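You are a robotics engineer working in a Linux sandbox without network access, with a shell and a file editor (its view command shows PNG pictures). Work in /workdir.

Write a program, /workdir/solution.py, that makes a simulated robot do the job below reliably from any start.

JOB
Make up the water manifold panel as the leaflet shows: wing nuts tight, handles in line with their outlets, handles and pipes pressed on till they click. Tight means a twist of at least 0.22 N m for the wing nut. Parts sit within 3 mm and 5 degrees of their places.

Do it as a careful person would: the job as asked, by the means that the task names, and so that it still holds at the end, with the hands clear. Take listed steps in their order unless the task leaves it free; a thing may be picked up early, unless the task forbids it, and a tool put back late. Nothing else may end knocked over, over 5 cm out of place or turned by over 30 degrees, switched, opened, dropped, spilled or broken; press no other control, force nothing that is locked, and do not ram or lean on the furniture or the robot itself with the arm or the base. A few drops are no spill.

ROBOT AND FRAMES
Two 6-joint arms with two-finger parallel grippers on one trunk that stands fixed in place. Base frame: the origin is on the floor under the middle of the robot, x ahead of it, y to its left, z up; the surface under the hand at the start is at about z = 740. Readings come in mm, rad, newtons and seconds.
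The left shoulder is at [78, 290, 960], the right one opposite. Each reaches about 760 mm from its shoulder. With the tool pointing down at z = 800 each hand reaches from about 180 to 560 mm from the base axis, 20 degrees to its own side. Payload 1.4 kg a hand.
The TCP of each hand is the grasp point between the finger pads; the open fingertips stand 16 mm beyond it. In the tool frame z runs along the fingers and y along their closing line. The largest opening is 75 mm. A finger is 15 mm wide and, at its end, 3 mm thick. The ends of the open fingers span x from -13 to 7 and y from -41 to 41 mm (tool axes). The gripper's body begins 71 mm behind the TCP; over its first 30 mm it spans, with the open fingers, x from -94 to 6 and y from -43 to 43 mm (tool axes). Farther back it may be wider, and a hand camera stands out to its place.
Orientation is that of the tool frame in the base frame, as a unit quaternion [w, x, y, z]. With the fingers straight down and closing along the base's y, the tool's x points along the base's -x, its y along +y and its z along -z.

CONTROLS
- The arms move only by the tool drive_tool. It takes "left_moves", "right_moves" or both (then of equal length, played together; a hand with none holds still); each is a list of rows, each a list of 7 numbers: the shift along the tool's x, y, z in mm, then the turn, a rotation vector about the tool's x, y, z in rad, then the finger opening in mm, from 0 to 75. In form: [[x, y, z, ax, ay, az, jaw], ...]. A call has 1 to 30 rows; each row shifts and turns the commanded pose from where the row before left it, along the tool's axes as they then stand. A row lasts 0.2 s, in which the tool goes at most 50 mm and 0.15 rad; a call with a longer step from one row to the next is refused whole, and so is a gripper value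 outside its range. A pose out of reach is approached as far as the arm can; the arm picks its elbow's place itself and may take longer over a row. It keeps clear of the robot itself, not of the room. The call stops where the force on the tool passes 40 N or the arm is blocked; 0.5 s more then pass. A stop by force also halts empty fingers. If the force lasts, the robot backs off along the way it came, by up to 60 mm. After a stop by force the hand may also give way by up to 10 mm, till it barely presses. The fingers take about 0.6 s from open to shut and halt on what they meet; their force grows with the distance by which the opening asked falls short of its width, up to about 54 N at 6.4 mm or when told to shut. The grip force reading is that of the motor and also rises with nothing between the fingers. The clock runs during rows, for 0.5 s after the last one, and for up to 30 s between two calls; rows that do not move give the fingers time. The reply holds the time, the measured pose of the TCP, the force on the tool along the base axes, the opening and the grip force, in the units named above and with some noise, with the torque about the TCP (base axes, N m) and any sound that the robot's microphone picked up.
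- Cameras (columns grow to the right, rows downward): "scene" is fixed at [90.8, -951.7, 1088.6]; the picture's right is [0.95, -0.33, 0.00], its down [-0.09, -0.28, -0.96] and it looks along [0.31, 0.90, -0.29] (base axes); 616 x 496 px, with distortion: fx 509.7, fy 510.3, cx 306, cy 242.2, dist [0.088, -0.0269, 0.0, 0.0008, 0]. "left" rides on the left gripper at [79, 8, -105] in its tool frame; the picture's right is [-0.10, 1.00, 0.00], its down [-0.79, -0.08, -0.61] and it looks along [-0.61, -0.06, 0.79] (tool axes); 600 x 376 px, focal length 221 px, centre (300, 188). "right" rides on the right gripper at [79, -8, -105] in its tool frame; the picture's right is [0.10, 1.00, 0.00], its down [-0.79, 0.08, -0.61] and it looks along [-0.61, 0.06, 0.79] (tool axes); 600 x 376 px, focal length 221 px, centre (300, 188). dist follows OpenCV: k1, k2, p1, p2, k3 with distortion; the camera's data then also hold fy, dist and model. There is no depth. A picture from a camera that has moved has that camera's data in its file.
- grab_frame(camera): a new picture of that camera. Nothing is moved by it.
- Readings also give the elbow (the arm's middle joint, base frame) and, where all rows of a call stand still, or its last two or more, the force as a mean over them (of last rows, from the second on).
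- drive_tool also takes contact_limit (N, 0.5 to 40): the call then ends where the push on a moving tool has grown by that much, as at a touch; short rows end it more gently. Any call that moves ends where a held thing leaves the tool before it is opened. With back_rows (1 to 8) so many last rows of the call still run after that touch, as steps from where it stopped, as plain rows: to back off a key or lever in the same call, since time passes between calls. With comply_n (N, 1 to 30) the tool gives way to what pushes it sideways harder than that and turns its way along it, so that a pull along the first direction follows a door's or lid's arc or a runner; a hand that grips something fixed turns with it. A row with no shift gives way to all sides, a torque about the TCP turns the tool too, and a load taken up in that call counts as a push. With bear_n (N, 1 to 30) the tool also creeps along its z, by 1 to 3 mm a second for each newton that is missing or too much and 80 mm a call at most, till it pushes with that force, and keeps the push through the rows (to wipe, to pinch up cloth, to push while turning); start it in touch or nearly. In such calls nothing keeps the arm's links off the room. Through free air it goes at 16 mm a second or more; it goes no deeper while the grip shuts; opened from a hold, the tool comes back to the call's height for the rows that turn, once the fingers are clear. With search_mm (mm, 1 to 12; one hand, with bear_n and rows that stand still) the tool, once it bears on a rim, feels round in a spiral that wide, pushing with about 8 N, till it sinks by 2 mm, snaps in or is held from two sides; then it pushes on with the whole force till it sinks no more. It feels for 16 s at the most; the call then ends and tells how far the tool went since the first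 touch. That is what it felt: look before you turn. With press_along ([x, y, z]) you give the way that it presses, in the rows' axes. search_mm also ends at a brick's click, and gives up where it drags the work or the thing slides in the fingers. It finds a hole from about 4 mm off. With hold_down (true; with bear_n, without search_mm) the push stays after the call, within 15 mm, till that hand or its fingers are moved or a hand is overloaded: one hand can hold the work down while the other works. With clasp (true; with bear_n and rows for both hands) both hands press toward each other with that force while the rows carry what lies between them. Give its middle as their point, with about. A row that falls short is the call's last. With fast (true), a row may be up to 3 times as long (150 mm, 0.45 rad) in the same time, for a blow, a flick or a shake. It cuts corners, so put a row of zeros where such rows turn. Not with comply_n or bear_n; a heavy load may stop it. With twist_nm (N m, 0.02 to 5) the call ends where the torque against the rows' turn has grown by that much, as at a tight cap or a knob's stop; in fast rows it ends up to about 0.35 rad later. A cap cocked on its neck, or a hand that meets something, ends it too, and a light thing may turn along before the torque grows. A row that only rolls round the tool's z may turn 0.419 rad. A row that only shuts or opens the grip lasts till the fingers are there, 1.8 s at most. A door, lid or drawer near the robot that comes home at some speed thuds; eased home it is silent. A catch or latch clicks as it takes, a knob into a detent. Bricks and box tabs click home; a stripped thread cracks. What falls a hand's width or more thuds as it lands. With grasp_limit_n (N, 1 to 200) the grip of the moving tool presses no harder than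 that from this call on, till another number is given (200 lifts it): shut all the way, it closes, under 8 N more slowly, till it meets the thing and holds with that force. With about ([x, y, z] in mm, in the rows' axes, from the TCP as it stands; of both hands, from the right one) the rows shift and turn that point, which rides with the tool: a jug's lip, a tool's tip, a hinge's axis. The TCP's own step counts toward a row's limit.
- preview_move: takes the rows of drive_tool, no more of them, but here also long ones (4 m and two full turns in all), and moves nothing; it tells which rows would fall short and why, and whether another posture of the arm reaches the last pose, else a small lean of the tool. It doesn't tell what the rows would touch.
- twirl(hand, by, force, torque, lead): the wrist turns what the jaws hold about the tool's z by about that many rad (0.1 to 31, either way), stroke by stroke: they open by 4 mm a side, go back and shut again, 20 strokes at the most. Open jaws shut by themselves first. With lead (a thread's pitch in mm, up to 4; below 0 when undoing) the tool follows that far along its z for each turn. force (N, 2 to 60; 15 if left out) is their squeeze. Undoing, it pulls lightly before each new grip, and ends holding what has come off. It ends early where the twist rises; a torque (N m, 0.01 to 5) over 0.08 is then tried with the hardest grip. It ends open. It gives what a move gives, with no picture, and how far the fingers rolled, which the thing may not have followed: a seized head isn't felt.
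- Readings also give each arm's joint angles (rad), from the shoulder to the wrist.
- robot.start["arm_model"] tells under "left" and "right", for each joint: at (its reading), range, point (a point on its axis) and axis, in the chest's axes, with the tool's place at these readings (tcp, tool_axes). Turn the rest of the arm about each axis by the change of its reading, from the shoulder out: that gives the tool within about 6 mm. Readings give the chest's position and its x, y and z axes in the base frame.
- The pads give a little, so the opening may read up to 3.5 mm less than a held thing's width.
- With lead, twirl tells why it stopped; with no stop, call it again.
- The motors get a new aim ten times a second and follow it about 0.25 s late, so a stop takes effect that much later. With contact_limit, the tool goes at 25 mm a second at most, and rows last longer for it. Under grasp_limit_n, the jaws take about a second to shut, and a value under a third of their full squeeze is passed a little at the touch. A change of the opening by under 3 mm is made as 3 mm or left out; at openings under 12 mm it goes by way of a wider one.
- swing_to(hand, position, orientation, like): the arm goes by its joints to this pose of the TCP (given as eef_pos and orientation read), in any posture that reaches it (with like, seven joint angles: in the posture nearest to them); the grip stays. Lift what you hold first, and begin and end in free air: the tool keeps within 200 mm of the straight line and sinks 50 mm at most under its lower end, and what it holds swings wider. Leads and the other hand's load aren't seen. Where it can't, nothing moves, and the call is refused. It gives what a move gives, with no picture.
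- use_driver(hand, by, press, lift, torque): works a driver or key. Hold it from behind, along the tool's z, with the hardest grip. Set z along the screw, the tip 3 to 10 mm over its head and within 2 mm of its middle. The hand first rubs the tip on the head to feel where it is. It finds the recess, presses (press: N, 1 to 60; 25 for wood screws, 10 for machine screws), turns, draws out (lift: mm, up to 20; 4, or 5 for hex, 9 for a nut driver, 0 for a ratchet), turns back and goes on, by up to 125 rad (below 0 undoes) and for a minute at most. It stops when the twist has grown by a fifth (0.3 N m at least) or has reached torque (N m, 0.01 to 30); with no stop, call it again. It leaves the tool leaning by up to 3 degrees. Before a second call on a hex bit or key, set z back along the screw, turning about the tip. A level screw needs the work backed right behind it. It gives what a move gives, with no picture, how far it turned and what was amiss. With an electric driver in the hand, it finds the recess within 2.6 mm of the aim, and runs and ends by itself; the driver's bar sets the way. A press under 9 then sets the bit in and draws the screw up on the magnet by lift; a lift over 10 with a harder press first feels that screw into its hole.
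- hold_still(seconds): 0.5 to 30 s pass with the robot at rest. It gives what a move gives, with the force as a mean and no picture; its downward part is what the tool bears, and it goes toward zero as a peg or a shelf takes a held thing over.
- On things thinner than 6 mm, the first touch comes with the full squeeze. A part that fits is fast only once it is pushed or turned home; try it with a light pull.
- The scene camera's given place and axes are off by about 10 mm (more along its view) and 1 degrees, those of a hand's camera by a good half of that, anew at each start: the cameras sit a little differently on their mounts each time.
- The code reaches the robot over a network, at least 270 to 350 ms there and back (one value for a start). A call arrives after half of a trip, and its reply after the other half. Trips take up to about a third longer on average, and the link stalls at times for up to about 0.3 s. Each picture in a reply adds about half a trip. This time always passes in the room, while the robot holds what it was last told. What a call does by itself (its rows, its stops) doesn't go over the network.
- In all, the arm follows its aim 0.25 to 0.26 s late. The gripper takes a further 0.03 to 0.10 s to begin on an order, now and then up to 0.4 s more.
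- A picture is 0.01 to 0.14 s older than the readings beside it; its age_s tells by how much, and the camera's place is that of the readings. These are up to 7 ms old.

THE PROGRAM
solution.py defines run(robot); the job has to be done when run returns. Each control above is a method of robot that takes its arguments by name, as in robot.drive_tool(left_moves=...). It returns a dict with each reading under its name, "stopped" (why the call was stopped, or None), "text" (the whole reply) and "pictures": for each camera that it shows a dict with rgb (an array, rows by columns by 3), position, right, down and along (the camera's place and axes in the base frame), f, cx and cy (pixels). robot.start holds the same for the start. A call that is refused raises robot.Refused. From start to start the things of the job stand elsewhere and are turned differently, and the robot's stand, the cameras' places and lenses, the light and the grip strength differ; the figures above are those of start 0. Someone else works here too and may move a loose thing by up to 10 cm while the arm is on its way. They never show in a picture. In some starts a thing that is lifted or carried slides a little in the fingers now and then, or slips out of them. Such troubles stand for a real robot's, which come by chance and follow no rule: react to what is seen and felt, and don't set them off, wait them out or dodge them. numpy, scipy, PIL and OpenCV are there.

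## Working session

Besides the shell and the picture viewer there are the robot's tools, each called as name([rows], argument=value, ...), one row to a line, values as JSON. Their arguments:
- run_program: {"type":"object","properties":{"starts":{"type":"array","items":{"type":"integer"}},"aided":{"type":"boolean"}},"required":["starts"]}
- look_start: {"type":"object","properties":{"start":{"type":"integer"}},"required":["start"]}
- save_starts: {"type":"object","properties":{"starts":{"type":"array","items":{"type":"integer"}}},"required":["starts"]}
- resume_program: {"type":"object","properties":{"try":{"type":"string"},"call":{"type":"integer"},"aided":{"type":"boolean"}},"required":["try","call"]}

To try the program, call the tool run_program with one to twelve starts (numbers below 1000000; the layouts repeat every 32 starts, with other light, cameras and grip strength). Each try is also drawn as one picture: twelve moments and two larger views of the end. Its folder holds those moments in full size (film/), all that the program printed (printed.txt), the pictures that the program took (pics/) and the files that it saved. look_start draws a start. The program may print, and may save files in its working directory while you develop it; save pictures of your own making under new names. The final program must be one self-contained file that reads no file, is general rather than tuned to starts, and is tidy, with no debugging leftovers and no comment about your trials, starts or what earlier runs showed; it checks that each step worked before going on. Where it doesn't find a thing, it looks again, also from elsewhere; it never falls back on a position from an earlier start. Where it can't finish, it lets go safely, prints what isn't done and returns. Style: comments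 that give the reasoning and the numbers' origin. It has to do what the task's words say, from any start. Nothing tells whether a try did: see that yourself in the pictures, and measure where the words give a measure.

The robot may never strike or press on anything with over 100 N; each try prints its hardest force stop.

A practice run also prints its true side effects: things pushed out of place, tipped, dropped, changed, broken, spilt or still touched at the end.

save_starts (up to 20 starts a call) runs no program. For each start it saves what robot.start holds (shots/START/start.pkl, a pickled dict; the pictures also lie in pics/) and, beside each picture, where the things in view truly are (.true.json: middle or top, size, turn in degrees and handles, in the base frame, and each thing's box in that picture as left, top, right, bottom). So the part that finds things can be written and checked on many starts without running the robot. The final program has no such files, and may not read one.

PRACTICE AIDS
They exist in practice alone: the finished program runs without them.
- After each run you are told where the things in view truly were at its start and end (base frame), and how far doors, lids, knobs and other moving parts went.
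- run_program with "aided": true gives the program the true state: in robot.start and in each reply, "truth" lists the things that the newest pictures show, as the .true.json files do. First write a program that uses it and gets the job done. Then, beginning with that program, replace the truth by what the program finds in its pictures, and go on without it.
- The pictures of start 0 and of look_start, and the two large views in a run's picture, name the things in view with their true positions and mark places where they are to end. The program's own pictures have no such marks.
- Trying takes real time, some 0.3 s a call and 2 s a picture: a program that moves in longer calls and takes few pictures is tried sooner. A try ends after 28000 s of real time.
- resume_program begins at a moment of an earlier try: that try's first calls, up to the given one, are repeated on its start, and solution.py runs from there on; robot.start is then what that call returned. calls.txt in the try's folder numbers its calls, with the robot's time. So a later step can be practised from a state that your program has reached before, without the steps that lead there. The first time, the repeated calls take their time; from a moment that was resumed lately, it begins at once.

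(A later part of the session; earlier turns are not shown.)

```bash
cd /workdir && cat src/head.py src/kin.py src/solid.py src/shapes.py
```

```text
import cv2
import numpy as np
from numpy.linalg import inv
from scipy.linalg import block_diag
from scipy.ndimage import gaussian_filter1d, maximum_filter1d
from scipy.spatial.transform import Rotation as Rot

DICE = np.random.default_rng(1)   # for the searches that go by random trials


def unit(v):
    v = np.asarray(v, float)
    return v / np.linalg.norm(v, axis=-1, keepdims=True)


def rot(v):
    return Rot.from_rotvec(np.asarray(v, float)).as_matrix()


def rotvec(R):
    return Rot.from_matrix(R).as_rotvec()


def pose(R=None, p=(0, 0, 0)):
    T = np.eye(4)
    if R is not None:
        T[:3, :3] = R
    T[:3, 3] = p
    return T


def read_pose(r, hand):
    w, x, y, z = r[hand + '_orientation']
    return pose(Rot.from_quat([x, y, z, w]).as_matrix(), r[hand + '_eef_pos'])


DOWN = np.diag([-1., 1, -1])
UP = np.array([0., 0, 1])


def spin(axis, angle):
    """Rotation matrices about one unit axis (Rodrigues), for any shape of angles."""
    K = np.cross(np.eye(3), axis)
    a = np.asarray(angle, float)[..., None, None]
    return np.eye(3) + np.sin(a) * K + (1 - np.cos(a)) * (K @ K)


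class Chain:
    """One arm's nominal kinematics, from robot.start['arm_model']."""
    REAL = [0, 1, 3, 4, 5, 6]   # the model's third joint has no range

    def __init__(self, start, hand):
        m = start['arm_model'][hand]
        chest = np.array(start['chest position'], float)
        self.at = np.array(m['at'])[self.REAL]
        self.lo, self.hi = np.array(m['range'])[self.REAL].T
        self.point = np.array(m['point'])[self.REAL] + chest
        self.axis = unit(np.array(m['axis'])[self.REAL])
        self.home = pose(Rot.from_matrix(np.array(m['tool_axes']).T).as_matrix(), m['tcp'] + chest)
        P, A = self.point, self.axis
        wrist = P[5] + A[5] * ((P[4] - P[5]) @ A[5])
        self.wrist = (inv(self.home) @ np.append(wrist, 1))[:3]
        self.links = np.linalg.norm([P[2] - P[1], P[3] - P[2], wrist - P[3]], axis=1)
        self.shoulder = np.linalg.norm((P[1] - P[0])[:2]), P[1, 2]
        radial = np.cross(A[1], UP)
        self.sense = np.sign([A[0, 2], 1, 1, 1, A[4] @ radial, A[5] @ self.home[:3, 2]])
        self.zero = self.at - self.sense * self._angles(self.home)[0]

    def frames(self, q):
        """The motion of each link from the model's posture, for joint angles (..., 6)."""
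        q = np.asarray(q, float)
        T, out = np.eye(4), []
        for j in range(6):
            S = np.zeros(q.shape[:-1] + (4, 4))
            S[..., :3, :3] = R = spin(self.axis[j], q[..., j] - self.at[j])
            S[..., :3, 3] = self.point[j] - R @ self.point[j]
            S[..., 3, 3] = 1
            T = T @ S
            out.append(T)
        return out

    def fk(self, q):
        return self.frames(q)[-1] @ self.home

    def _angles(self, T):
        R, p = T[..., :3, :3], T[..., :3, 3]
        w = p + R @ self.wrist - self.point[0] * [1, 1, 0]
        az = np.arctan2(w[..., 1], w[..., 0])
        out = np.stack([np.cos(az), np.sin(az), 0 * az], -1)
        side = np.cross(UP, out)
        sx, sy, sz = np.moveaxis(np.einsum('...i,...ij->...j', side, R), -1, 0)
        pitch = np.pi - np.arctan2((R[..., 2] * out).sum(-1), -R[..., 2, 2])
        a, b, c = self.links
        r = np.hypot(w[..., 0], w[..., 1]) - self.shoulder[0] - c * np.sin(pitch)
        h = w[..., 2] - self.shoulder[1] - c * np.cos(pitch)
        span = np.hypot(r, h)
        bend = np.arccos(np.clip((span ** 2 - a * a - b * b) / (2 * a * b), -1, 1))
        lift = np.arctan2(r, h) - np.arctan2(b * np.sin(bend), a + b * np.cos(bend))
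        q = [az, lift, bend, pitch - lift - bend, np.arcsin(np.clip(sz, -1, 1)), np.arctan2(sx, sy)]
        return np.stack(q, -1), a + b - span

    def ik(self, T):
        """Joint angles for tool poses (..., 4, 4), and the room left to the nearest limit in rad.

        The stretched elbow counts as a limit, at 100 mm of spare reach to the radian."""
        q, spare = self._angles(T)
        q = self.zero + self.sense * q
        return q, np.minimum(np.minimum(q - self.lo, self.hi - q).min(-1), spare / 100)


# ---------------------------------------------------------------- solids

NONE, RED, BLUE, WOOD, MAT, GREY, STEEL, BRASS, BLACK, HOLE, HAND = range(11)


def carry(T, points):
    return points @ np.swapaxes(T[..., :3, :3], -1, -2) + T[..., None, :3, 3]


class Solid:
    """A convex solid between two rings of corners."""
    SPACING = 1.5   # mm between edge samples: about two pixels at the fingertips

    def __init__(self, stuff, lower, upper):
        self.stuff = stuff
        a, b = np.array(lower, float), np.array(upper, float)
        self.corners = np.vstack([a, b])
        n = len(a)
        a2, b2 = np.roll(a, -1, 0), np.roll(b, -1, 0)
        normals = unit(np.vstack([np.cross(b2 - a, b - a2), np.cross(a, a2).sum(0), np.cross(b, b2).sum(0)]))
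        on_face = np.vstack([a, a[0], b[0]])
        self.normals = normals * np.sign(((on_face - self.corners.mean(0)) * normals).sum(1))[:, None]
        self.offsets = (self.normals * on_face).sum(1)
        edges = []
        for i in range(n):
            for p, q, other in ((a[i], a2[i], n), (b[i], b2[i], n + 1), (a[i], b[i], (i - 1) % n)):
                length = np.linalg.norm(q - p)
                count = int(np.ceil(min(length / self.SPACING, 8 + length / 6) - 0.37)) or 1
                for t in (np.arange(count) + 0.5) / count:
                    edges.append([p + t * (q - p), (q - p) / count, self.normals[i], self.normals[other]])
        self.edges = np.array(edges)


def prism(stuff, axis, outline, low, high, taper=1.0):
    """An outline in the plane of the two other axes, drawn out along one axis."""
    outline = np.array(outline, float)
    top = outline.mean(0) + (outline - outline.mean(0)) * taper
    return Solid(stuff, np.insert(outline, axis, low, 1), np.insert(top, axis, high, 1))


def box(stuff, x0, x1, y0, y1, z0, z1):
    return prism(stuff, 2, [(x0, y0), (x1, y0), (x1, y1), (x0, y1)], z0, z1)


def rod(stuff, axis, middle, radius, low, high, taper=1.0, sides=20, phase=0.0):
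    a = (np.arange(sides) + phase) * 2 * np.pi / sides
    return prism(stuff, axis, middle + radius * np.c_[np.cos(a), np.sin(a)], low, high, taper)


class Shape:
    """Solids that move together."""

    def __init__(self, solids):
        self.solids = solids
        self.stuff = np.array([s.stuff for s in solids])
        most = max(len(s.offsets) for s in solids)
        self.normals = np.array([np.resize(s.normals, (most, 3)) for s in solids])
        self.offsets = np.array([np.resize(s.offsets, most) for s in solids])
        self.bounds = np.array([[s.corners.min(0), s.corners.max(0)] for s in solids])
        self.corners = np.vstack([s.corners for s in solids])
        self.middle = (self.corners.min(0) + self.corners.max(0)) / 2
        self.radius = np.linalg.norm(self.corners - self.middle, axis=1).max()
        self.edges = np.vstack([s.edges for s in solids])
        spaced = np.vstack([self.corners, self.edges[:, 0]])
        self.points = spaced[np.unique(np.rint(spaced / (3 + self.radius / 12)), axis=0, return_index=True)[1]]
        self.sharp = (self.edges[:, 2] * self.edges[:, 3]).sum(1) < 0.8

    def depth(self, p, margin):
        """How deep each point lies in the shape, or less than 0 outside it; exact within the margin."""
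        flat = p.reshape(-1, 3)
        depth = np.full(len(flat), -float(margin))
        close = np.nonzero(np.linalg.norm(flat - self.middle, axis=1) < self.radius + margin)[0]
        for solid, (low, high) in zip(self.solids, self.bounds):
            near = close[((flat[close] > low - margin) & (flat[close] < high + margin)).all(1)]
            depth[near] = np.maximum(depth[near], (solid.offsets - flat[near] @ solid.normals.T).min(1))
        return depth.reshape(p.shape[:-1])

    def outline(self, eye):
        """The edge samples that can show from the eye: silhouettes and sharp creases."""
        facing = np.einsum('nij,nj->ni', self.edges[:, 2:], eye - self.edges[:, 0]) > 0
        return np.nonzero((facing[:, 0] != facing[:, 1]) | (facing[:, 0] & self.sharp))[0]

    def cast(self, eye, rays):
        """Distance, stuff and normal where each unit ray first meets the shape."""
        depth, stuff, normal = np.full(len(rays), np.inf), np.zeros(len(rays), int), np.zeros_like(rays)
        to = self.middle - eye
        near = np.nonzero(to @ to - (rays @ to) ** 2 < self.radius ** 2)[0]
        slab = (self.bounds - eye).astype('f4').transpose(1, 2, 0)[..., None] / (rays[near].T[:, None] + 1e-9).astype('f4')
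        k, r = np.nonzero(np.minimum(*slab).max(0) <= np.maximum(*slab).min(0))
        r = near[r]
        slope = np.einsum('nij,nj->ni', self.normals[k], rays[r]) + 1e-12
        t = (self.offsets - self.normals @ eye)[k] / slope
        entry = np.where(slope < 0, t, 0)
        face, entry = entry.argmax(1), entry.max(1)
        hit = np.nonzero((entry > 0) & (entry <= np.where(slope > 0, t, np.inf).min(1)))[0]
        hit = hit[np.argsort(-entry[hit])]   # the nearest is written last
        depth[r[hit]], stuff[r[hit]], normal[r[hit]] = entry[hit], self.stuff[k[hit]], self.normals[k[hit], face[hit]]
        return depth, stuff, normal


# ---------------------------------------------------------------- the parts
# All sizes are the parts' own, in mm, measured in close pictures of them.

BENCH_Z = 740            # the surface under the hands, from the job's sheet
MAT_Z = BENCH_Z + 14     # the tray's mat
BOARD_Z = MAT_Z + 18     # the top of the panel's board
SEAT_X, SEAT_Z = 30, 25  # a seated manifold's axis, from the middle of the board's top
STUD_Y, STUD_TOP, BAR_Z = 92, 66, 40
BRANCHES = (-50, 0, 50)  # along the manifold
STEM_X, STEM_FOOT, STEM_TOP = 37, 14.4, 25.7   # from the manifold's axis
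SOCKET_X, SOCKET_TOP = 78, 32
PIPE_LENGTH = 90
RACK = [(x, 346) for x in (5, 65, 125)]   # the pipes' blocks, from the tray's middle, on either side


def panel_shape():
    """x points to the hot strip, y to the lettering; the origin is the middle of the board's top."""
    parts = [box(WOOD, -130, 130, -135, 135, -18, 0),
             box(RED, 95.4, 121, -75, 75, 0, 5.7), box(BLUE, -121, -95.4, -75, 75, 0, 5.7)]
    for s in (1, -1):
        ys = s * 84.2, s * 100.1
        parts += [box(GREY, -56, 56, *ys, 0, 10), box(GREY, -12, 12, s * 101, s * 107, 0, 47.5),
                  prism(GREY, 1, [(-14.2, 10), (14.2, 10), (14.2, 25), (12.5, 29), (-12.5, 29), (-14.2, 25)], *ys),
                  rod(STEEL, 2, (0, s * STUD_Y), 2.9, 29, STUD_TOP, sides=12)]
        parts += [prism(GREY, 1, [(k * 46, 10), (k * 56, 10), (k * 56, 28.8), (k * 48, 28.8), (k * 46, 25)], *ys)
                  for k in (1, -1)]
    return Shape(parts)


def manifold_shape(colour):
    """In the panel's axes when seated; the origin is the middle of the body's axis."""
    side = 1 if colour == RED else -1
    parts = [rod(colour, 1, (0, 0), 15.2, -103.7, 103.7),
             rod(colour, 1, (0, 0), 18.9, 77, 82.4), rod(colour, 1, (0, 0), 18.9, -82.4, -77),
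             rod(BRASS, 1, (0, 0), 13.3, 103.7, 122, sides=6, phase=0.5),
             rod(BRASS, 1, (0, 0), 12.6, -109.5, -103.7, sides=6, phase=0.5)]
    for y in BRANCHES:
        stem, socket = (side * STEM_X, y), (side * SOCKET_X, y)
        parts += [rod(colour, 0, (y, 0), 10.15, 0, socket[0]),
                  rod(colour, 2, socket, 12.1, -18.6, 11), rod(BRASS, 2, socket, 12.1, 11, SOCKET_TOP),
                  rod(HOLE, 2, socket, 8.8, SOCKET_TOP - 1, SOCKET_TOP + 0.05),
                  rod(BRASS, 2, stem, 9.2, 8, STEM_FOOT), rod(STEEL, 2, stem, 3.6, STEM_FOOT, STEM_TOP, sides=12)]
    return Shape(parts)


def handle_shape(colour):
    """The blades lie along x; the origin is the mouth of the hub's hole."""
    half = [(18.6, 3.9), (19.8, 5.1), (19.8, 14.9), (18.6, 16.1)]
    return Shape([rod(colour, 2, (0, 0), 8, 0, 17.2), prism(colour, 1, half + [(-x, z) for x, z in half[::-1]], -4.5, 4.5),
                  rod(HOLE, 2, (0, 0), 4.3, -0.05, 1, sides=12)])


def nut_shape():
    """The wings lie along x; the origin is the middle of the hub's underside."""
    wing = np.array([(6.6, 2.4), (12.2, 4.2), (18.9, 12.2), (18, 20.1), (12, 20), (6, 10.8)])
    return Shape([rod(STEEL, 2, (0, 0), 6.9, 0, 11.3, taper=0.9)] + [prism(STEEL, 1, wing * [k, 1], -0.8, 0.8) for k in (1, -1)])


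def bar_shape():
    return Shape([box(BLACK, -52, 52, -8, 8, 0, 11.8), rod(HOLE, 2, (0, 0), 4, -0.05, 11.85, sides=12)])


def pipe_shape(colour):
    return Shape([rod(colour, 2, (0, 0), 8, 0, PIPE_LENGTH), rod(HOLE, 2, (0, 0), 6, PIPE_LENGTH - 1, PIPE_LENGTH + 0.05)])


def tray_shape():
    """The mat with its two end rims and the blocks that hold the pipes."""
    parts = [box(MAT, -163, 163, -393.5, 393.5, -1.1, 0), box(WOOD, -163.2, 163.2, -400.8, 400.8, -14, -1.1)]
    for s in (1, -1):
        parts.append(box(WOOD, -163.2, 163.2, s * 393.2, s * 400.8, -1.1, 13.1))
        parts += [box(WOOD, x - 18, x + 18, s * y - 18, s * y + 18, 0, 20) for x, y in RACK]
    return Shape(parts)


# A finger's sections: z, then its x from and to and its y from and to, y counted from the pad.
FINGER = np.array([[15.3, -3.6, 5.5, 0.4, 1.5], [13, -6.6, 6, 0.2, 1.8], [10, -9.7, 6.3, 0.1, 2.3], [0, -18, 5.8, 0.2, 4.1],
                   [-12, -28.6, 5.6, 0.6, 6.7], [-26, -40.7, 5.5, 1.5, 12.3], [-40, -55.5, 5.2, 1.7, 18.5]])


def fingers_shape(opening):
    parts = []
    for side in (1, -1):
        rings = [[(x, side * (y + opening / 2), z) for x, y in ((x0, y0), (x1, y0), (x1, y1), (x0, y1))]
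                 for z, x0, x1, y0, y1 in FINGER]
        parts += [Solid(HAND, a, b) for a, b in zip(rings, rings[1:])]
    return Shape(parts)


def palm_shape():
    """The fingers' roots, the gripper's body and the wrist, a little generous: it only hides things."""
    return Shape([prism(HAND, 1, [(7, -38), (-56, -38), (-96, -58), (-96, -72), (7, -72)], -66, 66),
                  box(HAND, -96, 8, -45, 45, -104, -72), box(HAND, -135, -10, -36, 36, -220, -104)])
```

```bash
cd /workdir && cat src/world.py src/find.py src/space.py
```

```text
# ---------------------------------------------------------------- where things are

def adjoint(T):
    """Turns a small motion (turn, shift) in T's own axes into one about the base's origin."""
    A = np.zeros((6, 6))
    A[:3, :3] = A[3:, 3:] = T[:3, :3]
    A[3:, :3] = np.cross(np.eye(3), T[:3, 3]) @ T[:3, :3]
    return A


def nudge(step):
    return pose(rot(step[:3]), step[3:])


def spread(up, yaw, tilt, level, height):
    """The covariance of a pose, from its deviations about and along an axis and across it."""
    along = np.outer(up, up)
    across = np.eye(3) - along
    return block_diag(yaw ** 2 * along + tilt ** 2 * across, height ** 2 * along + level ** 2 * across)


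def scatter(cov, count):
    scale = np.sqrt(np.diag(cov).clip(1e-18))
    size, axes = np.linalg.eigh(cov / np.outer(scale, scale))
    return DICE.normal(size=(count, len(cov))) * np.sqrt(size.clip(0)) @ axes.T * scale


class Thing:
    """A rigid body whose pose is kept relative to its carrier: the room, another thing or a hand."""

    def __init__(self, world, name, shape, size=6):
        self.world, self.name, self.shape = world, name, shape
        self.local, self.carrier = None, None
        self.slot = world.allot(self, size)

    @property
    def T(self):
        return self.local if self.carrier is None else self.carrier.T @ self.local

    def shift(self, step):
        if len(step) and self.local is not None:
            self.local = self.local @ nudge(step)

    def jacobian(self):
        J = np.zeros((6, len(self.world.P))) if self.carrier is None else self.carrier.jacobian()
        if self.slot.stop > self.slot.start:
            J[:, self.slot] = adjoint(self.T)
        return J

    def put(self, T, cov, carrier=None):
        """Starts the estimate afresh at this pose in the base frame."""
        self.carrier, self.local = carrier, T if carrier is None else inv(carrier.T) @ T
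        P = self.world.P
        P[self.slot] = P[:, self.slot] = 0
        P[self.slot, self.slot] = cov

    def loosen(self, cov):
        self.world.P[self.slot, self.slot] += cov


class Limb:
    """An arm as it truly stands: the readings, corrected by what its pictures have shown.

    The errors are the base's pose, each joint's zero and give under weight, a passing
    error in each joint that fades as the arm moves on, and the camera's seat."""
    BASE, ZERO, GIVE, PLAY, MOUNT = (slice(i, i + 6) for i in range(0, 30, 6))
    USUAL = np.r_[0, -0.015, 0, 0, 0, 0, np.zeros(6), 0, 0.001, 0.001, 0.008, 0.015, 0.005, np.zeros(12)]
    SIGMA = np.r_[[0.015] * 3, [6] * 3, [0.03] * 6, 0, 0.001, 0.002, 0.008, 0.01, 0.01,
                  0.0015, 0.0015, 0.0015, 0.003, 0.003, 0.003, [0.008] * 3, [5.5] * 3]
    MASSES = 1.5, 1.0, 0.5, 0.4, 0.7   # kg, upper arm to gripper, as is usual for such an arm

    def __init__(self, world, start, hand):
        self.world, self.hand = world, hand
        self.chain = Chain(start, hand)
        self.mount = inv(self.chain.home) @ camera_pose(start['pictures'][hand])
        self.slot = world.allot(self, 30)
        self.error = self.USUAL.copy()
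        world.P[self.slot, self.slot] = np.diag(self.SIGMA ** 2)
        self.q = self.q_seen = self.chain.at.copy()
        self.load, self._T, self.balance = 0.0, None, np.ones(3, "f4")
        self.opening = np.inf
        self.fingers, self.palm = Thing(world, 'fingers', None, 0), Thing(world, 'palm', palm_shape(), 0)
        for part in self.fingers, self.palm:
            part.carrier, part.local = self, np.eye(4)
        self.set(self.q, start[hand + '_opening'])

    def set(self, q, opening=None):
        self.q, self._T = np.array(q), None
        if opening is not None and abs(opening - self.opening) > 0.05:
            self.opening, self.fingers.shape = opening, fingers_shape(max(opening, 0))

    def shift(self, step):
        self.error, self._T = self.error + step, None

    def _joints(self, q):
        F = np.array(self.chain.frames(q))
        points = np.einsum('jab,jb->ja', F[:, :3, :3], self.chain.point) + F[:, :3, 3]
        return points, np.einsum('jab,jb->ja', F[:, :3, :3], self.chain.axis), F[-1] @ self.chain.home

    def _torques(self, q):
        """What gravity puts on each joint, in N m."""
        p, axes, T = self._joints(q)
        centres = np.array([(p[1] + p[2]) / 2, (p[2] + p[3]) / 2, p[4], p[5], carry(T, np.array([[-40, 0, -95]]))[0], T[:3, 3]])
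        weight = np.array([*self.MASSES, self.load])[:, None] * -9.81e-3 * UP
        return np.array([np.cross(centres[max(j - 1, 0):] - p[j], weight[max(j - 1, 0):]).sum(0) @ axes[j] for j in range(6)])

    def _bend(self, q):
        return self.error[self.ZERO] + self.error[self.PLAY] + self.error[self.GIVE] * self._torques(q)

    def _base(self):
        foot = pose(None, self.chain.point[0])
        return foot @ nudge(self.error[self.BASE]) @ inv(foot)

    def true(self, q):
        return self._base() @ self.chain.fk(q + self._bend(q))

    def reading(self, T):
        """The joint readings at which the tool truly has this pose."""
        true = self.chain.ik(inv(self._base()) @ T)[0]
        return true - self._bend(true - self._bend(true))

    def room(self, T):
        """How far from the joints' limits these true poses are, in rad."""
        true, _ = self.chain.ik(inv(self._base()) @ T)
        q = true - self._bend(self.q)
        limits = np.minimum(q - self.chain.lo, self.chain.hi - q).min(-1)
        return np.minimum(limits, q[..., 2] - self.chain.zero[2] - 0.2)   # 0.2 rad short of a straight elbow

    @property
    def T(self):
        if self._T is None:
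            self._T = self.true(self.q)
        return self._T

    @property
    def lens(self):
        return self.mount @ nudge(self.error[self.MOUNT])

    @property
    def camera(self):
        return self.T @ self.lens

    def jacobian(self, camera=False):
        p, axes, _ = self._joints(self.q + self._bend(self.q))
        joints = adjoint(self._base()) @ np.hstack([axes, np.cross(p, axes)]).T
        J = np.zeros((6, len(self.world.P)))
        J[:, self.slot] = np.hstack([adjoint(self._base() @ pose(None, self.chain.point[0])), joints,
                                     joints * self._torques(self.q), joints, adjoint(self.camera) * camera])
        return J

    def age(self):
        """Lets the passing error fade by the way that the arm has gone since the last picture."""
        keep = 0.95 * np.exp(-np.linalg.norm(self.q - self.q_seen) / 0.5)
        self.q_seen = self.q.copy()
        play = slice(self.slot.start + self.PLAY.start, self.slot.start + self.PLAY.stop)
        P = self.world.P
        P[play] *= keep
        P[:, play] *= keep
        P[play, play] += (1 - keep ** 2) * np.diag(self.SIGMA[self.PLAY] ** 2)
        self.error[self.PLAY] *= keep
        self._T = None


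def camera_pose(picture):
    axes = np.array([picture['right'], picture['down'], picture['along']]).T
    return pose(Rot.from_matrix(axes).as_matrix(), picture['position'])


# The tint of each stuff (red against green, yellow against blue) and how far it strays.
TINTS = {RED: (0.35, 0.23, 0.13, 0.13), BLUE: (-0.09, -0.28, 0.06, 0.11), WOOD: (0.08, 0.17, 0.04, 0.055),
         MAT: (-0.01, 0.035, 0.03, 0.05), GREY: (0.02, 0.045, 0.035, 0.05), STEEL: (0.03, 0.05, 0.06, 0.09),
         BRASS: (0.12, 0.32, 0.09, 0.12), BLACK: (0.015, 0.04, 0.04, 0.055), HAND: (0.01, 0.01, 0.09, 0.12)}


def tint(rgb):
    r, g, b = np.moveaxis(np.asarray(rgb, 'f4'), -1, 0)
    total = r + g + b + 12   # the 12 calms the grain in the darkest pixels
    return np.stack([(r - g) / total, (r + g - 2 * b) / total / 3 ** 0.5], -1)


class View:
    """One picture of a hand's camera."""

    def __init__(self, limb, picture):
        self.limb, self.rgb = limb, np.ascontiguousarray(picture['rgb'][..., :3])
        self.f = picture['f']
        self.centre = np.array([picture['cx'], picture['cy']]) - 0.5   # pixel centres lie on whole numbers
        self.size = np.array(self.rgb.shape[1::-1])
        self.q = limb.chain.ik(camera_pose(picture) @ inv(limb.mount))[0]
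        self.opening, self.camera = limb.opening, None
        self.floats = self.rgb.astype('f4')

    def project(self, p):
        return p[..., :2] / np.maximum(p[..., 2:], 1) * self.f + self.centre

    def rays(self, uv):
        return unit(np.concatenate([(uv - self.centre) / self.f, np.ones(uv.shape[:-1] + (1,))], -1))

    def inside(self, uv, margin=2):
        return ((uv >= margin) & (uv <= self.size - 1 - margin)).all(-1)


def cast(things, eye, rays):
    """Distance, stuff, normal and index of the thing that each ray meets first."""
    depth, stuff = np.full(len(rays), np.inf), np.zeros(len(rays), int)
    normal, which = np.zeros_like(rays), np.full(len(rays), -1)
    for k, thing in enumerate(things):
        T = thing.T
        d, s, n = thing.shape.cast((eye - T[:3, 3]) @ T[:3, :3], rays @ T[:3, :3])
        first = d < depth
        depth[first], stuff[first], normal[first], which[first] = d[first], s[first], n[first] @ T[:3, :3].T, k
    return depth, stuff, normal, which


class Edges:
    """The things' edges as a camera should see them, and the edges near them in its picture."""

    def __init__(self, view, things, hiding, reach):
        C = view.limb.camera
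        found = []
        for k, thing in enumerate(things):
            M = inv(C) @ thing.T
            e = thing.shape.edges[thing.shape.outline(inv(M)[:3, 3])]
            p = carry(M, e[:, 0])
            uv = view.project(p)
            run = view.project(p + e[:, 1] @ M[:3, :3].T) - uv
            found.append(np.c_[np.full(len(p), k), p, uv, run][(p[:, 2] > 25) & view.inside(uv, 3)])
        a = np.vstack(found)
        length = np.linalg.norm(a[:, 6:], axis=1) + 1e-9
        n = a[:, [7, 6]] * [1, -1] / length[:, None]
        uv = a[:, 4:6]
        rays = view.rays(np.vstack([uv, uv - 0.9 * n, uv + 0.9 * n])) @ C[:3, :3].T
        depth, stuff, normal, which = cast(things + hiding, C[:3, 3], rays)
        stuff, normal, which = stuff.reshape(3, -1), normal.reshape(3, -1, 3), which.reshape(3, -1)
        border = stuff[1] != stuff[2]
        crease = ~border & ((normal[1] * normal[2]).sum(1) < 0.5) & (stuff[1] != HAND)
        keep = (depth[:len(a)] > np.linalg.norm(a[:, 1:4], axis=1) - 0.5) & (border | crease)
        keep &= (which[1:] == a[:, 0]).any(0) & (which[1:] < len(things)).all(0)
        self.which, self.uv, self.n = a[keep, 0].astype(int), uv[keep], n[keep]
        self.stuff, self.border = stuff[1:, keep], border[keep]
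        # Neighbours closer than 2.5 pixels tell the same; creases are often rounded and count less.
        self.weight = np.minimum(length[keep] / 2.5, 1) * np.where(self.border, 1, 0.2)
        p = a[keep, 1:4]
        pull = np.c_[self.n, -(self.n * p[:, :2]).sum(1) / p[:, 2]] * view.f / p[:, 2:] @ C[:3, :3].T
        self.points = carry(C, p)
        self.J = np.c_[np.cross(self.points, pull), pull]   # pixels across the edge for a motion about the origin
        if len(p):
            self._search(view, reach)

    def _search(self, view, reach):
        t = np.arange(-np.ceil(reach) - 3, np.ceil(reach) + 3.1, 0.5)
        at = (self.uv[:, None] + self.n[:, None] * t[:, None]).astype('f4')
        line = cv2.remap(view.floats, at, None, cv2.INTER_CUBIC, borderMode=cv2.BORDER_REPLICATE).clip(0)
        slope = np.linalg.norm(gaussian_filter1d(line, 1.3, 1, order=1), axis=2) * 2
        smooth = gaussian_filter1d(line, 1.3, 1)
        tints = tint(smooth * view.limb.balance)
        left, mid, right = slope[:, 4:-6], slope[:, 5:-5], slope[:, 6:-4]
        self.offset = t[5:-5] + (0.25 * (left - right) / np.minimum(left + right - 2 * mid, -1e-3)).clip(-0.3, 0.3)
        # An edge counts by its contrast, and by how well the colours 2 pixels to either side suit the model.
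        faint = 2.5 + 0.025 * smooth[:, 5:-5].sum(2)
        self.score = ((mid >= left) & (mid > right)) * mid ** 2 / (mid ** 2 + faint ** 2)
        table = np.array([TINTS.get(s, (0, 0, 9, 9)) for s in range(HAND + 1)], 'f4')
        sides, usual = (tints[:, 1:-9], tints[:, 9:-1]), table[self.stuff][:, :, None]
        wanted = (usual[1] - usual[0])[..., :2] * (usual[..., 2:] < 1).all(0)
        size = (wanted ** 2).sum(2) + 1e-9
        for seen, own, toward in zip(sides, usual, (wanted, -wanted)):
            off = seen - own[..., :2]
            off -= toward * ((off * toward).sum(2) / size).clip(0, 0.35)[..., None]   # colour bleeds over an edge
            self.score *= (0.08 + np.exp(-0.5 * ((off / own[..., 2:]) ** 2).sum(2))).clip(0, 0.5) / 0.5
        darker = (self.stuff[0] == HAND) * 1. - (self.stuff[1] == HAND)   # the fingers are darker than most things
        self.score *= np.where(darker[:, None] * (smooth[:, 9:-1] - smooth[:, 1:-9]).sum(2) < 0, 0.3, 1)
        share = ((sides[1] - sides[0]) * wanted).sum(2) / size
        self.score *= np.where(size > 0.01, (share * 3.5).clip(0.03, 1), 1)

    def pick(self, expected, width):
        """Each sample's best edge within about this width of where it is expected, and its score."""
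        vote = self.score * np.exp(-0.5 * ((self.offset - expected[:, None]) / width[:, None]) ** 2)
        best = np.arange(len(vote)), vote.argmax(1)
        return self.offset[best], self.score[best]

    def trial(self, rows, mean, cov, doubt):
        """The motion that puts most samples on edges, by ever narrower random trials, and that share."""
        J, middle = self.J[rows], self.score.shape[1] // 2
        x, width = mean + scatter(cov, int(min(500 * doubt, 5000))), min(0.6 * doubt, 3.5)
        while True:
            table = gaussian_filter1d(maximum_filter1d(self.score[rows], 2 * int(width * 1.3) + 1, 1), width, 1)
            table[:, [0, -1]] = 0
            at = np.rint(2 * x @ J.T + middle).astype(int).clip(0, 2 * middle)
            share = table[np.arange(len(J)), at] @ self.weight[rows] / self.weight[rows].sum()
            x = x[np.argsort(-share)[:50]]
            if width < 0.9:
                return x[0], share.max()
            near = np.linalg.solve(np.eye(6) + cov @ J.T @ J * 6 / len(J) / width ** 2, cov)
            x, width = np.vstack([x, np.repeat(x, 30, 0) + scatter(near, 1500)]), width * 0.75


class World:
    """One Kalman filter over the errors of both arms and the poses of all things."""

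    def __init__(self):
        self.P, self.members = np.zeros((0, 0)), []

    def allot(self, member, size):
        self.members.append(member)
        self.P = np.pad(self.P, (0, size))
        return slice(len(self.P) - size, len(self.P))

    def things(self):
        return [m for m in self.members if isinstance(m, Thing) and m.local is not None]

    def shift(self, step):
        for member in self.members:
            member.shift(step[member.slot])

    def _solve(self, H, b):
        used = np.nonzero(H.any(0))[0]
        gain = self.P[:, used] @ np.linalg.inv(np.eye(len(used)) + H[np.ix_(used, used)] @ self.P[np.ix_(used, used)])
        return gain @ b[used], gain @ H[np.ix_(used, used)] @ self.P[used]

    def measure(self, J, miss, sigma):
        """A plain update: rows J of the state miss what was measured by so much."""
        step, gained = self._solve(J.T @ J / sigma ** 2, J.T @ miss / sigma ** 2)
        self.shift(step)
        self.P -= (gained + gained.T) / 2

    def _guess(self, edges, groups):
        """A first estimate for the fit: the things are tried in turn, the largest first."""
        P, estimate = self.P.copy(), np.zeros(len(self.P))
        for thing, rows, A in sorted(groups, key=lambda group: -edges.weight[group[1]].sum()):
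            rows = np.nonzero(rows & edges.border)[0]
            rows = rows[::len(rows) // 150 + 1]
            mean, cov, J = A @ estimate, A @ P @ A.T, edges.J[rows]
            doubt = np.sqrt(((J @ cov) * J).sum() / max(len(rows), 1))
            if doubt > 0.8 and len(rows) > 12:
                motion, share = edges.trial(rows, mean, cov, doubt)
                if share > 0.3:
                    H = 12 * J.T @ J / len(rows)
                    gain = P @ A.T @ np.linalg.solve(H @ cov + np.eye(6), H)
                    estimate, P = estimate + gain @ (motion - mean), P - gain @ A @ P
        return estimate

    def fit(self, view, things, rounds=2, reach=18):
        """Fits the things' edges to a picture; returns each one's matched share and edge length."""
        limb = view.limb
        hiding = [t for t in self.things() if t not in things]
        total, gained, width, report = np.zeros(len(self.P)), 0 * self.P, 3.5, {}
        for turn in range(rounds):
            edges = Edges(view, things, hiding, 3 if turn else reach)
            if not len(edges.uv):
                break
            lens = limb.jacobian(camera=True)
            groups = [(things[k], edges.which == k, things[k].jacobian() - lens) for k in np.unique(edges.which)]
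            estimate = total if turn else self._guess(edges, groups)
            doubt, expected = np.zeros((2, len(edges.uv)))
            for thing, rows, A in groups:
                doubt[rows] = ((edges.J[rows] @ (A @ self.P @ A.T)) * edges.J[rows]).sum(1)
                expected[rows] = edges.J[rows] @ (A @ (estimate - total))
            doubt = 1 + 2 * np.sqrt(doubt.clip(0))
            for _ in range(4):
                near = np.minimum(doubt, width)
                offset, score = edges.pick(expected, near)
                weight = edges.weight * score / (1 + (2 * (offset - expected) / near) ** 2) ** 2 / 0.5 ** 2
                weight *= edges.border | (near < 2)
                H, b = np.zeros_like(self.P), np.zeros(len(self.P))
                for thing, rows, A in groups:
                    JW = edges.J[rows].T * weight[rows]
                    info = JW @ edges.J[rows]
                    soft = np.linalg.inv(np.eye(6) + info @ self._shared(edges.points[rows], view))
                    H += A.T @ soft @ info @ A
                    b += A.T @ soft @ JW @ offset[rows]
                estimate, gained = self._solve(H, b + H @ total)
                for thing, rows, A in groups:
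                    expected[rows] = edges.J[rows] @ (A @ (estimate - total))
                width = max(width * 0.85, 1.2)
            self.shift(estimate - total)
            total = estimate
            offset, score = edges.pick(expected, np.ones(len(expected)))
            good = np.minimum(score * 2, 1) * (abs(offset - expected) < 1)
            report = {thing: (np.average(good[rows], weights=edges.weight[rows]), edges.weight[rows].sum() * 2.5)
                      for thing, rows, A in groups}
        self.P -= (gained + gained.T) / 2
        view.camera = limb.camera
        return report

    def even_out(self, view):
        """Sets the camera's white balance so that the mat has its usual tint."""
        uv = np.mgrid[10:view.size[0]:12, 5:view.size[1]:12].reshape(2, -1).T
        C = view.limb.camera
        mat = uv[cast(self.things(), C[:3, 3], view.rays(uv) @ C[:3, :3].T)[1] == MAT]
        if len(mat) > 40:
            rgb = view.floats[mat[:, 1], mat[:, 0]] + 4
            gains = np.array([0.34, 0.35, 0.31]) / np.median(rgb / rgb.sum(1, keepdims=True), 0)
            view.limb.balance += 0.4 * (gains.clip(0.85, 1.15) - view.limb.balance).astype('f4')

    @staticmethod
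    def _shared(points, view):
        """The error that all edges of a thing share in one picture (blur, light, my models): 0.25 pixel."""
        middle = points.mean(0)
        sight = middle - view.limb.camera[:3, 3]
        mm = 0.25 * np.linalg.norm(sight) / view.f
        size = points.std(0).sum() * 1.5 + 3
        A = adjoint(pose(None, middle))
        deep = max(mm * np.linalg.norm(sight) / size, mm)
        return A @ spread(unit(sight), 0.5 * mm / size, mm / size, mm, deep) @ A.T


# ---------------------------------------------------------------- finding things

def colour_mask(view, colour):
    a, b = np.moveaxis(tint(cv2.GaussianBlur(view.rgb, (0, 0), 0.7) * view.limb.balance), -1, 0)
    return (a > 0.17) & (a > 0.9 * b) if colour == RED else (b < -0.13) & (a < -0.02)


def blobs(mask, least):
    count, labels, stats, _ = cv2.connectedComponentsWithStats(mask.astype('u1'))
    return [np.argwhere(labels == k)[:, ::-1].astype(float) for k in range(1, count) if stats[k, 4] >= least]


def ground(view, uv, z, C=None):
    """Where the pixels' rays meet a level plane."""
    C = view.limb.camera if C is None else C
    rays = view.rays(uv) @ C[:3, :3].T
    return C[:3, 3] + rays * (z - C[2, 3]) / np.minimum(rays[..., 2:], -0.05)


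def find_strips(view):
    """The middles of the panel's hot and cold strips: two parallel 150 x 26 mm patches, 216 mm apart."""
    strips = {}
    for colour in (RED, BLUE):
        strips[colour] = []
        for uv in blobs(colour_mask(view, colour), 80):
            corners = cv2.boxPoints(cv2.minAreaRect(ground(view, uv, BOARD_Z + 4)[:, :2].astype('f4')))
            short, long = sorted([corners[1] - corners[0], corners[2] - corners[1]], key=np.linalg.norm)
            sizes = np.linalg.norm([long, short], axis=1)
            if 115 < sizes[0] < 200 and 15 < sizes[1] < 50 and view.inside(uv, 1).all():
                strips[colour].append((np.append(corners.mean(0), BOARD_Z + 4), np.append(unit(long), 0)))
    pairs = [(abs(np.linalg.norm(a - b) - 216) / 55 + abs(u @ unit(a - b)) / 0.3 + abs(v @ unit(a - b)) / 0.3, a, b)
             for a, u in strips[RED] for b, v in strips[BLUE]]
    misfit, hot, cold = min(pairs, key=lambda pair: pair[0], default=(9, None, None))
    return (hot, cold) if misfit < 1.8 else None


def pin(world, view, thing, local, seen, sigma):
    """Draws points of a thing toward the lines of sight through where they seem to be."""
    limb = view.limb
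    sights = unit(carry(inv(limb.camera), np.array(seen)))
    A, J, miss = thing.jacobian() - limb.jacobian(camera=True), [], []
    for p, sight in zip(carry(thing.T, np.array(local, float)), sights @ limb.camera[:3, :3].T):
        across = np.eye(3) - np.outer(sight, sight)
        J.append(np.c_[np.cross(p, across), across] @ A)
        miss.append(across @ (limb.camera[:3, 3] - p))
    world.measure(np.vstack(J), np.concatenate(miss), sigma)


# ---------------------------------------------------------------- free space

def _hand_points():
    """Points on the hand's skin, the side to which the jaws move each, and the margin that each wants."""
    sections = np.vstack([FINGER, [-61, -92, 5, 2.7, 31]])
    rows = []
    for z in (15.5, 13, 10, 6, 2, -3, -8, -14, -20, -27, -34, -42, -51, -61):
        x0, x1, y0, y1 = (np.interp(-z, -sections[:, 0], column) for column in sections.T[1:])
        depth = 15.5 - z
        for x in np.linspace(x0, x1, int((x1 - x0) / (5 + depth / 8)) + 2):
            rows += [(x, side * y, z, side, 1 + depth / 16) for side in (1, -1) for y in (y0, y1)]
    rows += [(x, y, -71, 0, 6) for x in np.linspace(-94, 6, 6) for y in np.linspace(-43, 43, 6)]
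    rows += [(x, y, -101, 0, 7) for x in np.linspace(-94, 6, 5) for y in (-46, 0, 46)]
    rows += [(92 + x, y, -116 + z, 0, 8) for x, z in ((-17, 0), (17, 0), (0, 17), (0, -17), (-45, 0), (-75, 0)) for y in (-15, 15)]
    rows += [(x, y, z, 0, 9) for z in (-135, -165, -200) for x, y in
             ((-5, 0), (-25, 32), (-25, -32), (-60, 38), (-60, -38), (-100, 36), (-100, -36), (-132, 15), (-132, -15))]
    rows = np.array(rows, 'f4')
    return rows[:, :3], rows[:, 3:4] * np.array([0, 0.5, 0], 'f4'), rows[:, 4]


SKIN, SKIN_OPENS, SKIN_MARGIN = _hand_points()


def skin(opening):
    return SKIN + SKIN_OPENS * np.asarray(opening, 'f4')[..., None, None]


class Relief:
    """The room as a map of heights on a 1 mm grid, as one arm has to mind it."""
    CORNER, SIZE = np.array([0, -850]), (950, 1500)
    STEPS = np.array([0, 1, 2, 4, 7, 11, 17], 'f4')   # the map is also kept widened by so many mm
    STAND = 165, 862   # the front edge and the top of the plate that carries the arms, by preview_move

    def __init__(self, things, tray, posts=()):
        height = self.height = np.full(self.SIZE, BENCH_Z, 'f4')
        height[:self.STAND[0], 350:1350] = self.STAND[1]
        for thing in things:
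            for solid in thing.shape.solids:
                self._draw(solid, thing.T)
        # The leaflet stands 220 mm or more behind the tray's middle and leans back by about 28 degrees.
        self._draw(prism(NONE, 1, [(198, 0), (205, 15), (328, 285), (400, 285), (400, 0)], -300, 300), tray)
        for p in posts:   # the other arm's foot and hand
            self._draw(rod(NONE, 2, p[:2], 125, 0, 1400), np.eye(4))
        maps = [height]
        for r in range(int(self.STEPS[-1])):
            height = cv2.dilate(height, cv2.getStructuringElement(cv2.MORPH_RECT if r % 3 == 1 else cv2.MORPH_CROSS, (3, 3)))
            if r + 1 in self.STEPS:
                maps.append(height)
        self.maps = np.array(maps).reshape(len(maps), -1)

    def _draw(self, solid, T):
        corners, normals = carry(T, solid.corners) - np.append(self.CORNER, 0), solid.normals @ T[:3, :3].T
        low, high = (np.clip(c[:2], 0, self.SIZE).astype(int) for c in (corners.min(0), corners.max(0) + 2))
        patch, up = self.height[low[0]:high[0], low[1]:high[1]], normals[:, 2] > 0.1
        if patch.size:
            hull = cv2.convexHull(np.rint((corners[:, :2] - low)[:, ::-1] * 8).astype('i4'))
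            covered = cv2.fillConvexPoly(np.zeros(patch.shape, 'u1'), hull, 1, shift=3) > 0
            x, y = (np.arange(low[k], high[k]) + self.CORNER[k] - T[k, 3] for k in (0, 1))
            faces = [(d - n[0] * x[:, None] - n[1] * y) / n[2] for n, d in zip(normals[up], solid.offsets[up])]
            np.maximum(patch, np.min(faces, 0) + T[2, 3], out=patch, where=covered)

    def cells(self, p):
        i = np.rint(p[..., :2] - self.CORNER).astype('i4')
        return i[..., 0].clip(0, self.SIZE[0] - 1) * self.SIZE[1] + i[..., 1].clip(0, self.SIZE[1] - 1)

    def top(self, p, step=0):
        return self.maps[step][self.cells(p)]

    def gap(self, p):
        """About how far points are from what stands there; a gap below counts double, as heights are surer."""
        cells, gap = self.cells(p), -99
        for r, heights in zip(self.STEPS, self.maps):
            gap = np.maximum(gap, np.minimum(r + 0.5, 2 * (p[..., 2] - heights[cells])))
        return gap

    def slack(self, T, opening, held=None):
        """The hand's least gap at each of these poses, as a multiple of the margin that it wants."""
        T, slack = T.astype('f4'), np.zeros(len(T))
        opening = np.broadcast_to(opening, len(T))
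        for i in range(0, len(T), 500):
            part = slice(i, i + 500)
            slack[part] = (self.gap(carry(T[part], skin(opening[part]))) / SKIN_MARGIN).min(1)
        return slack if held is None else np.minimum(slack, self.gap(carry(T, held)).min(1) / 2)

    def hides(self, eyes, p):
        """Whether something stands between each eye and the point; the first 25 mm are its own."""
        way = eyes - p
        steps = p + unit(way)[:, None] * np.arange(25, 200, 3)[:, None]
        steps = np.where(np.linalg.norm(steps - p, axis=2, keepdims=True) < np.linalg.norm(way, axis=1)[:, None, None], steps, eyes[:, None])
        return (self.top(steps, 4) > steps[..., 2]).any(1)
```

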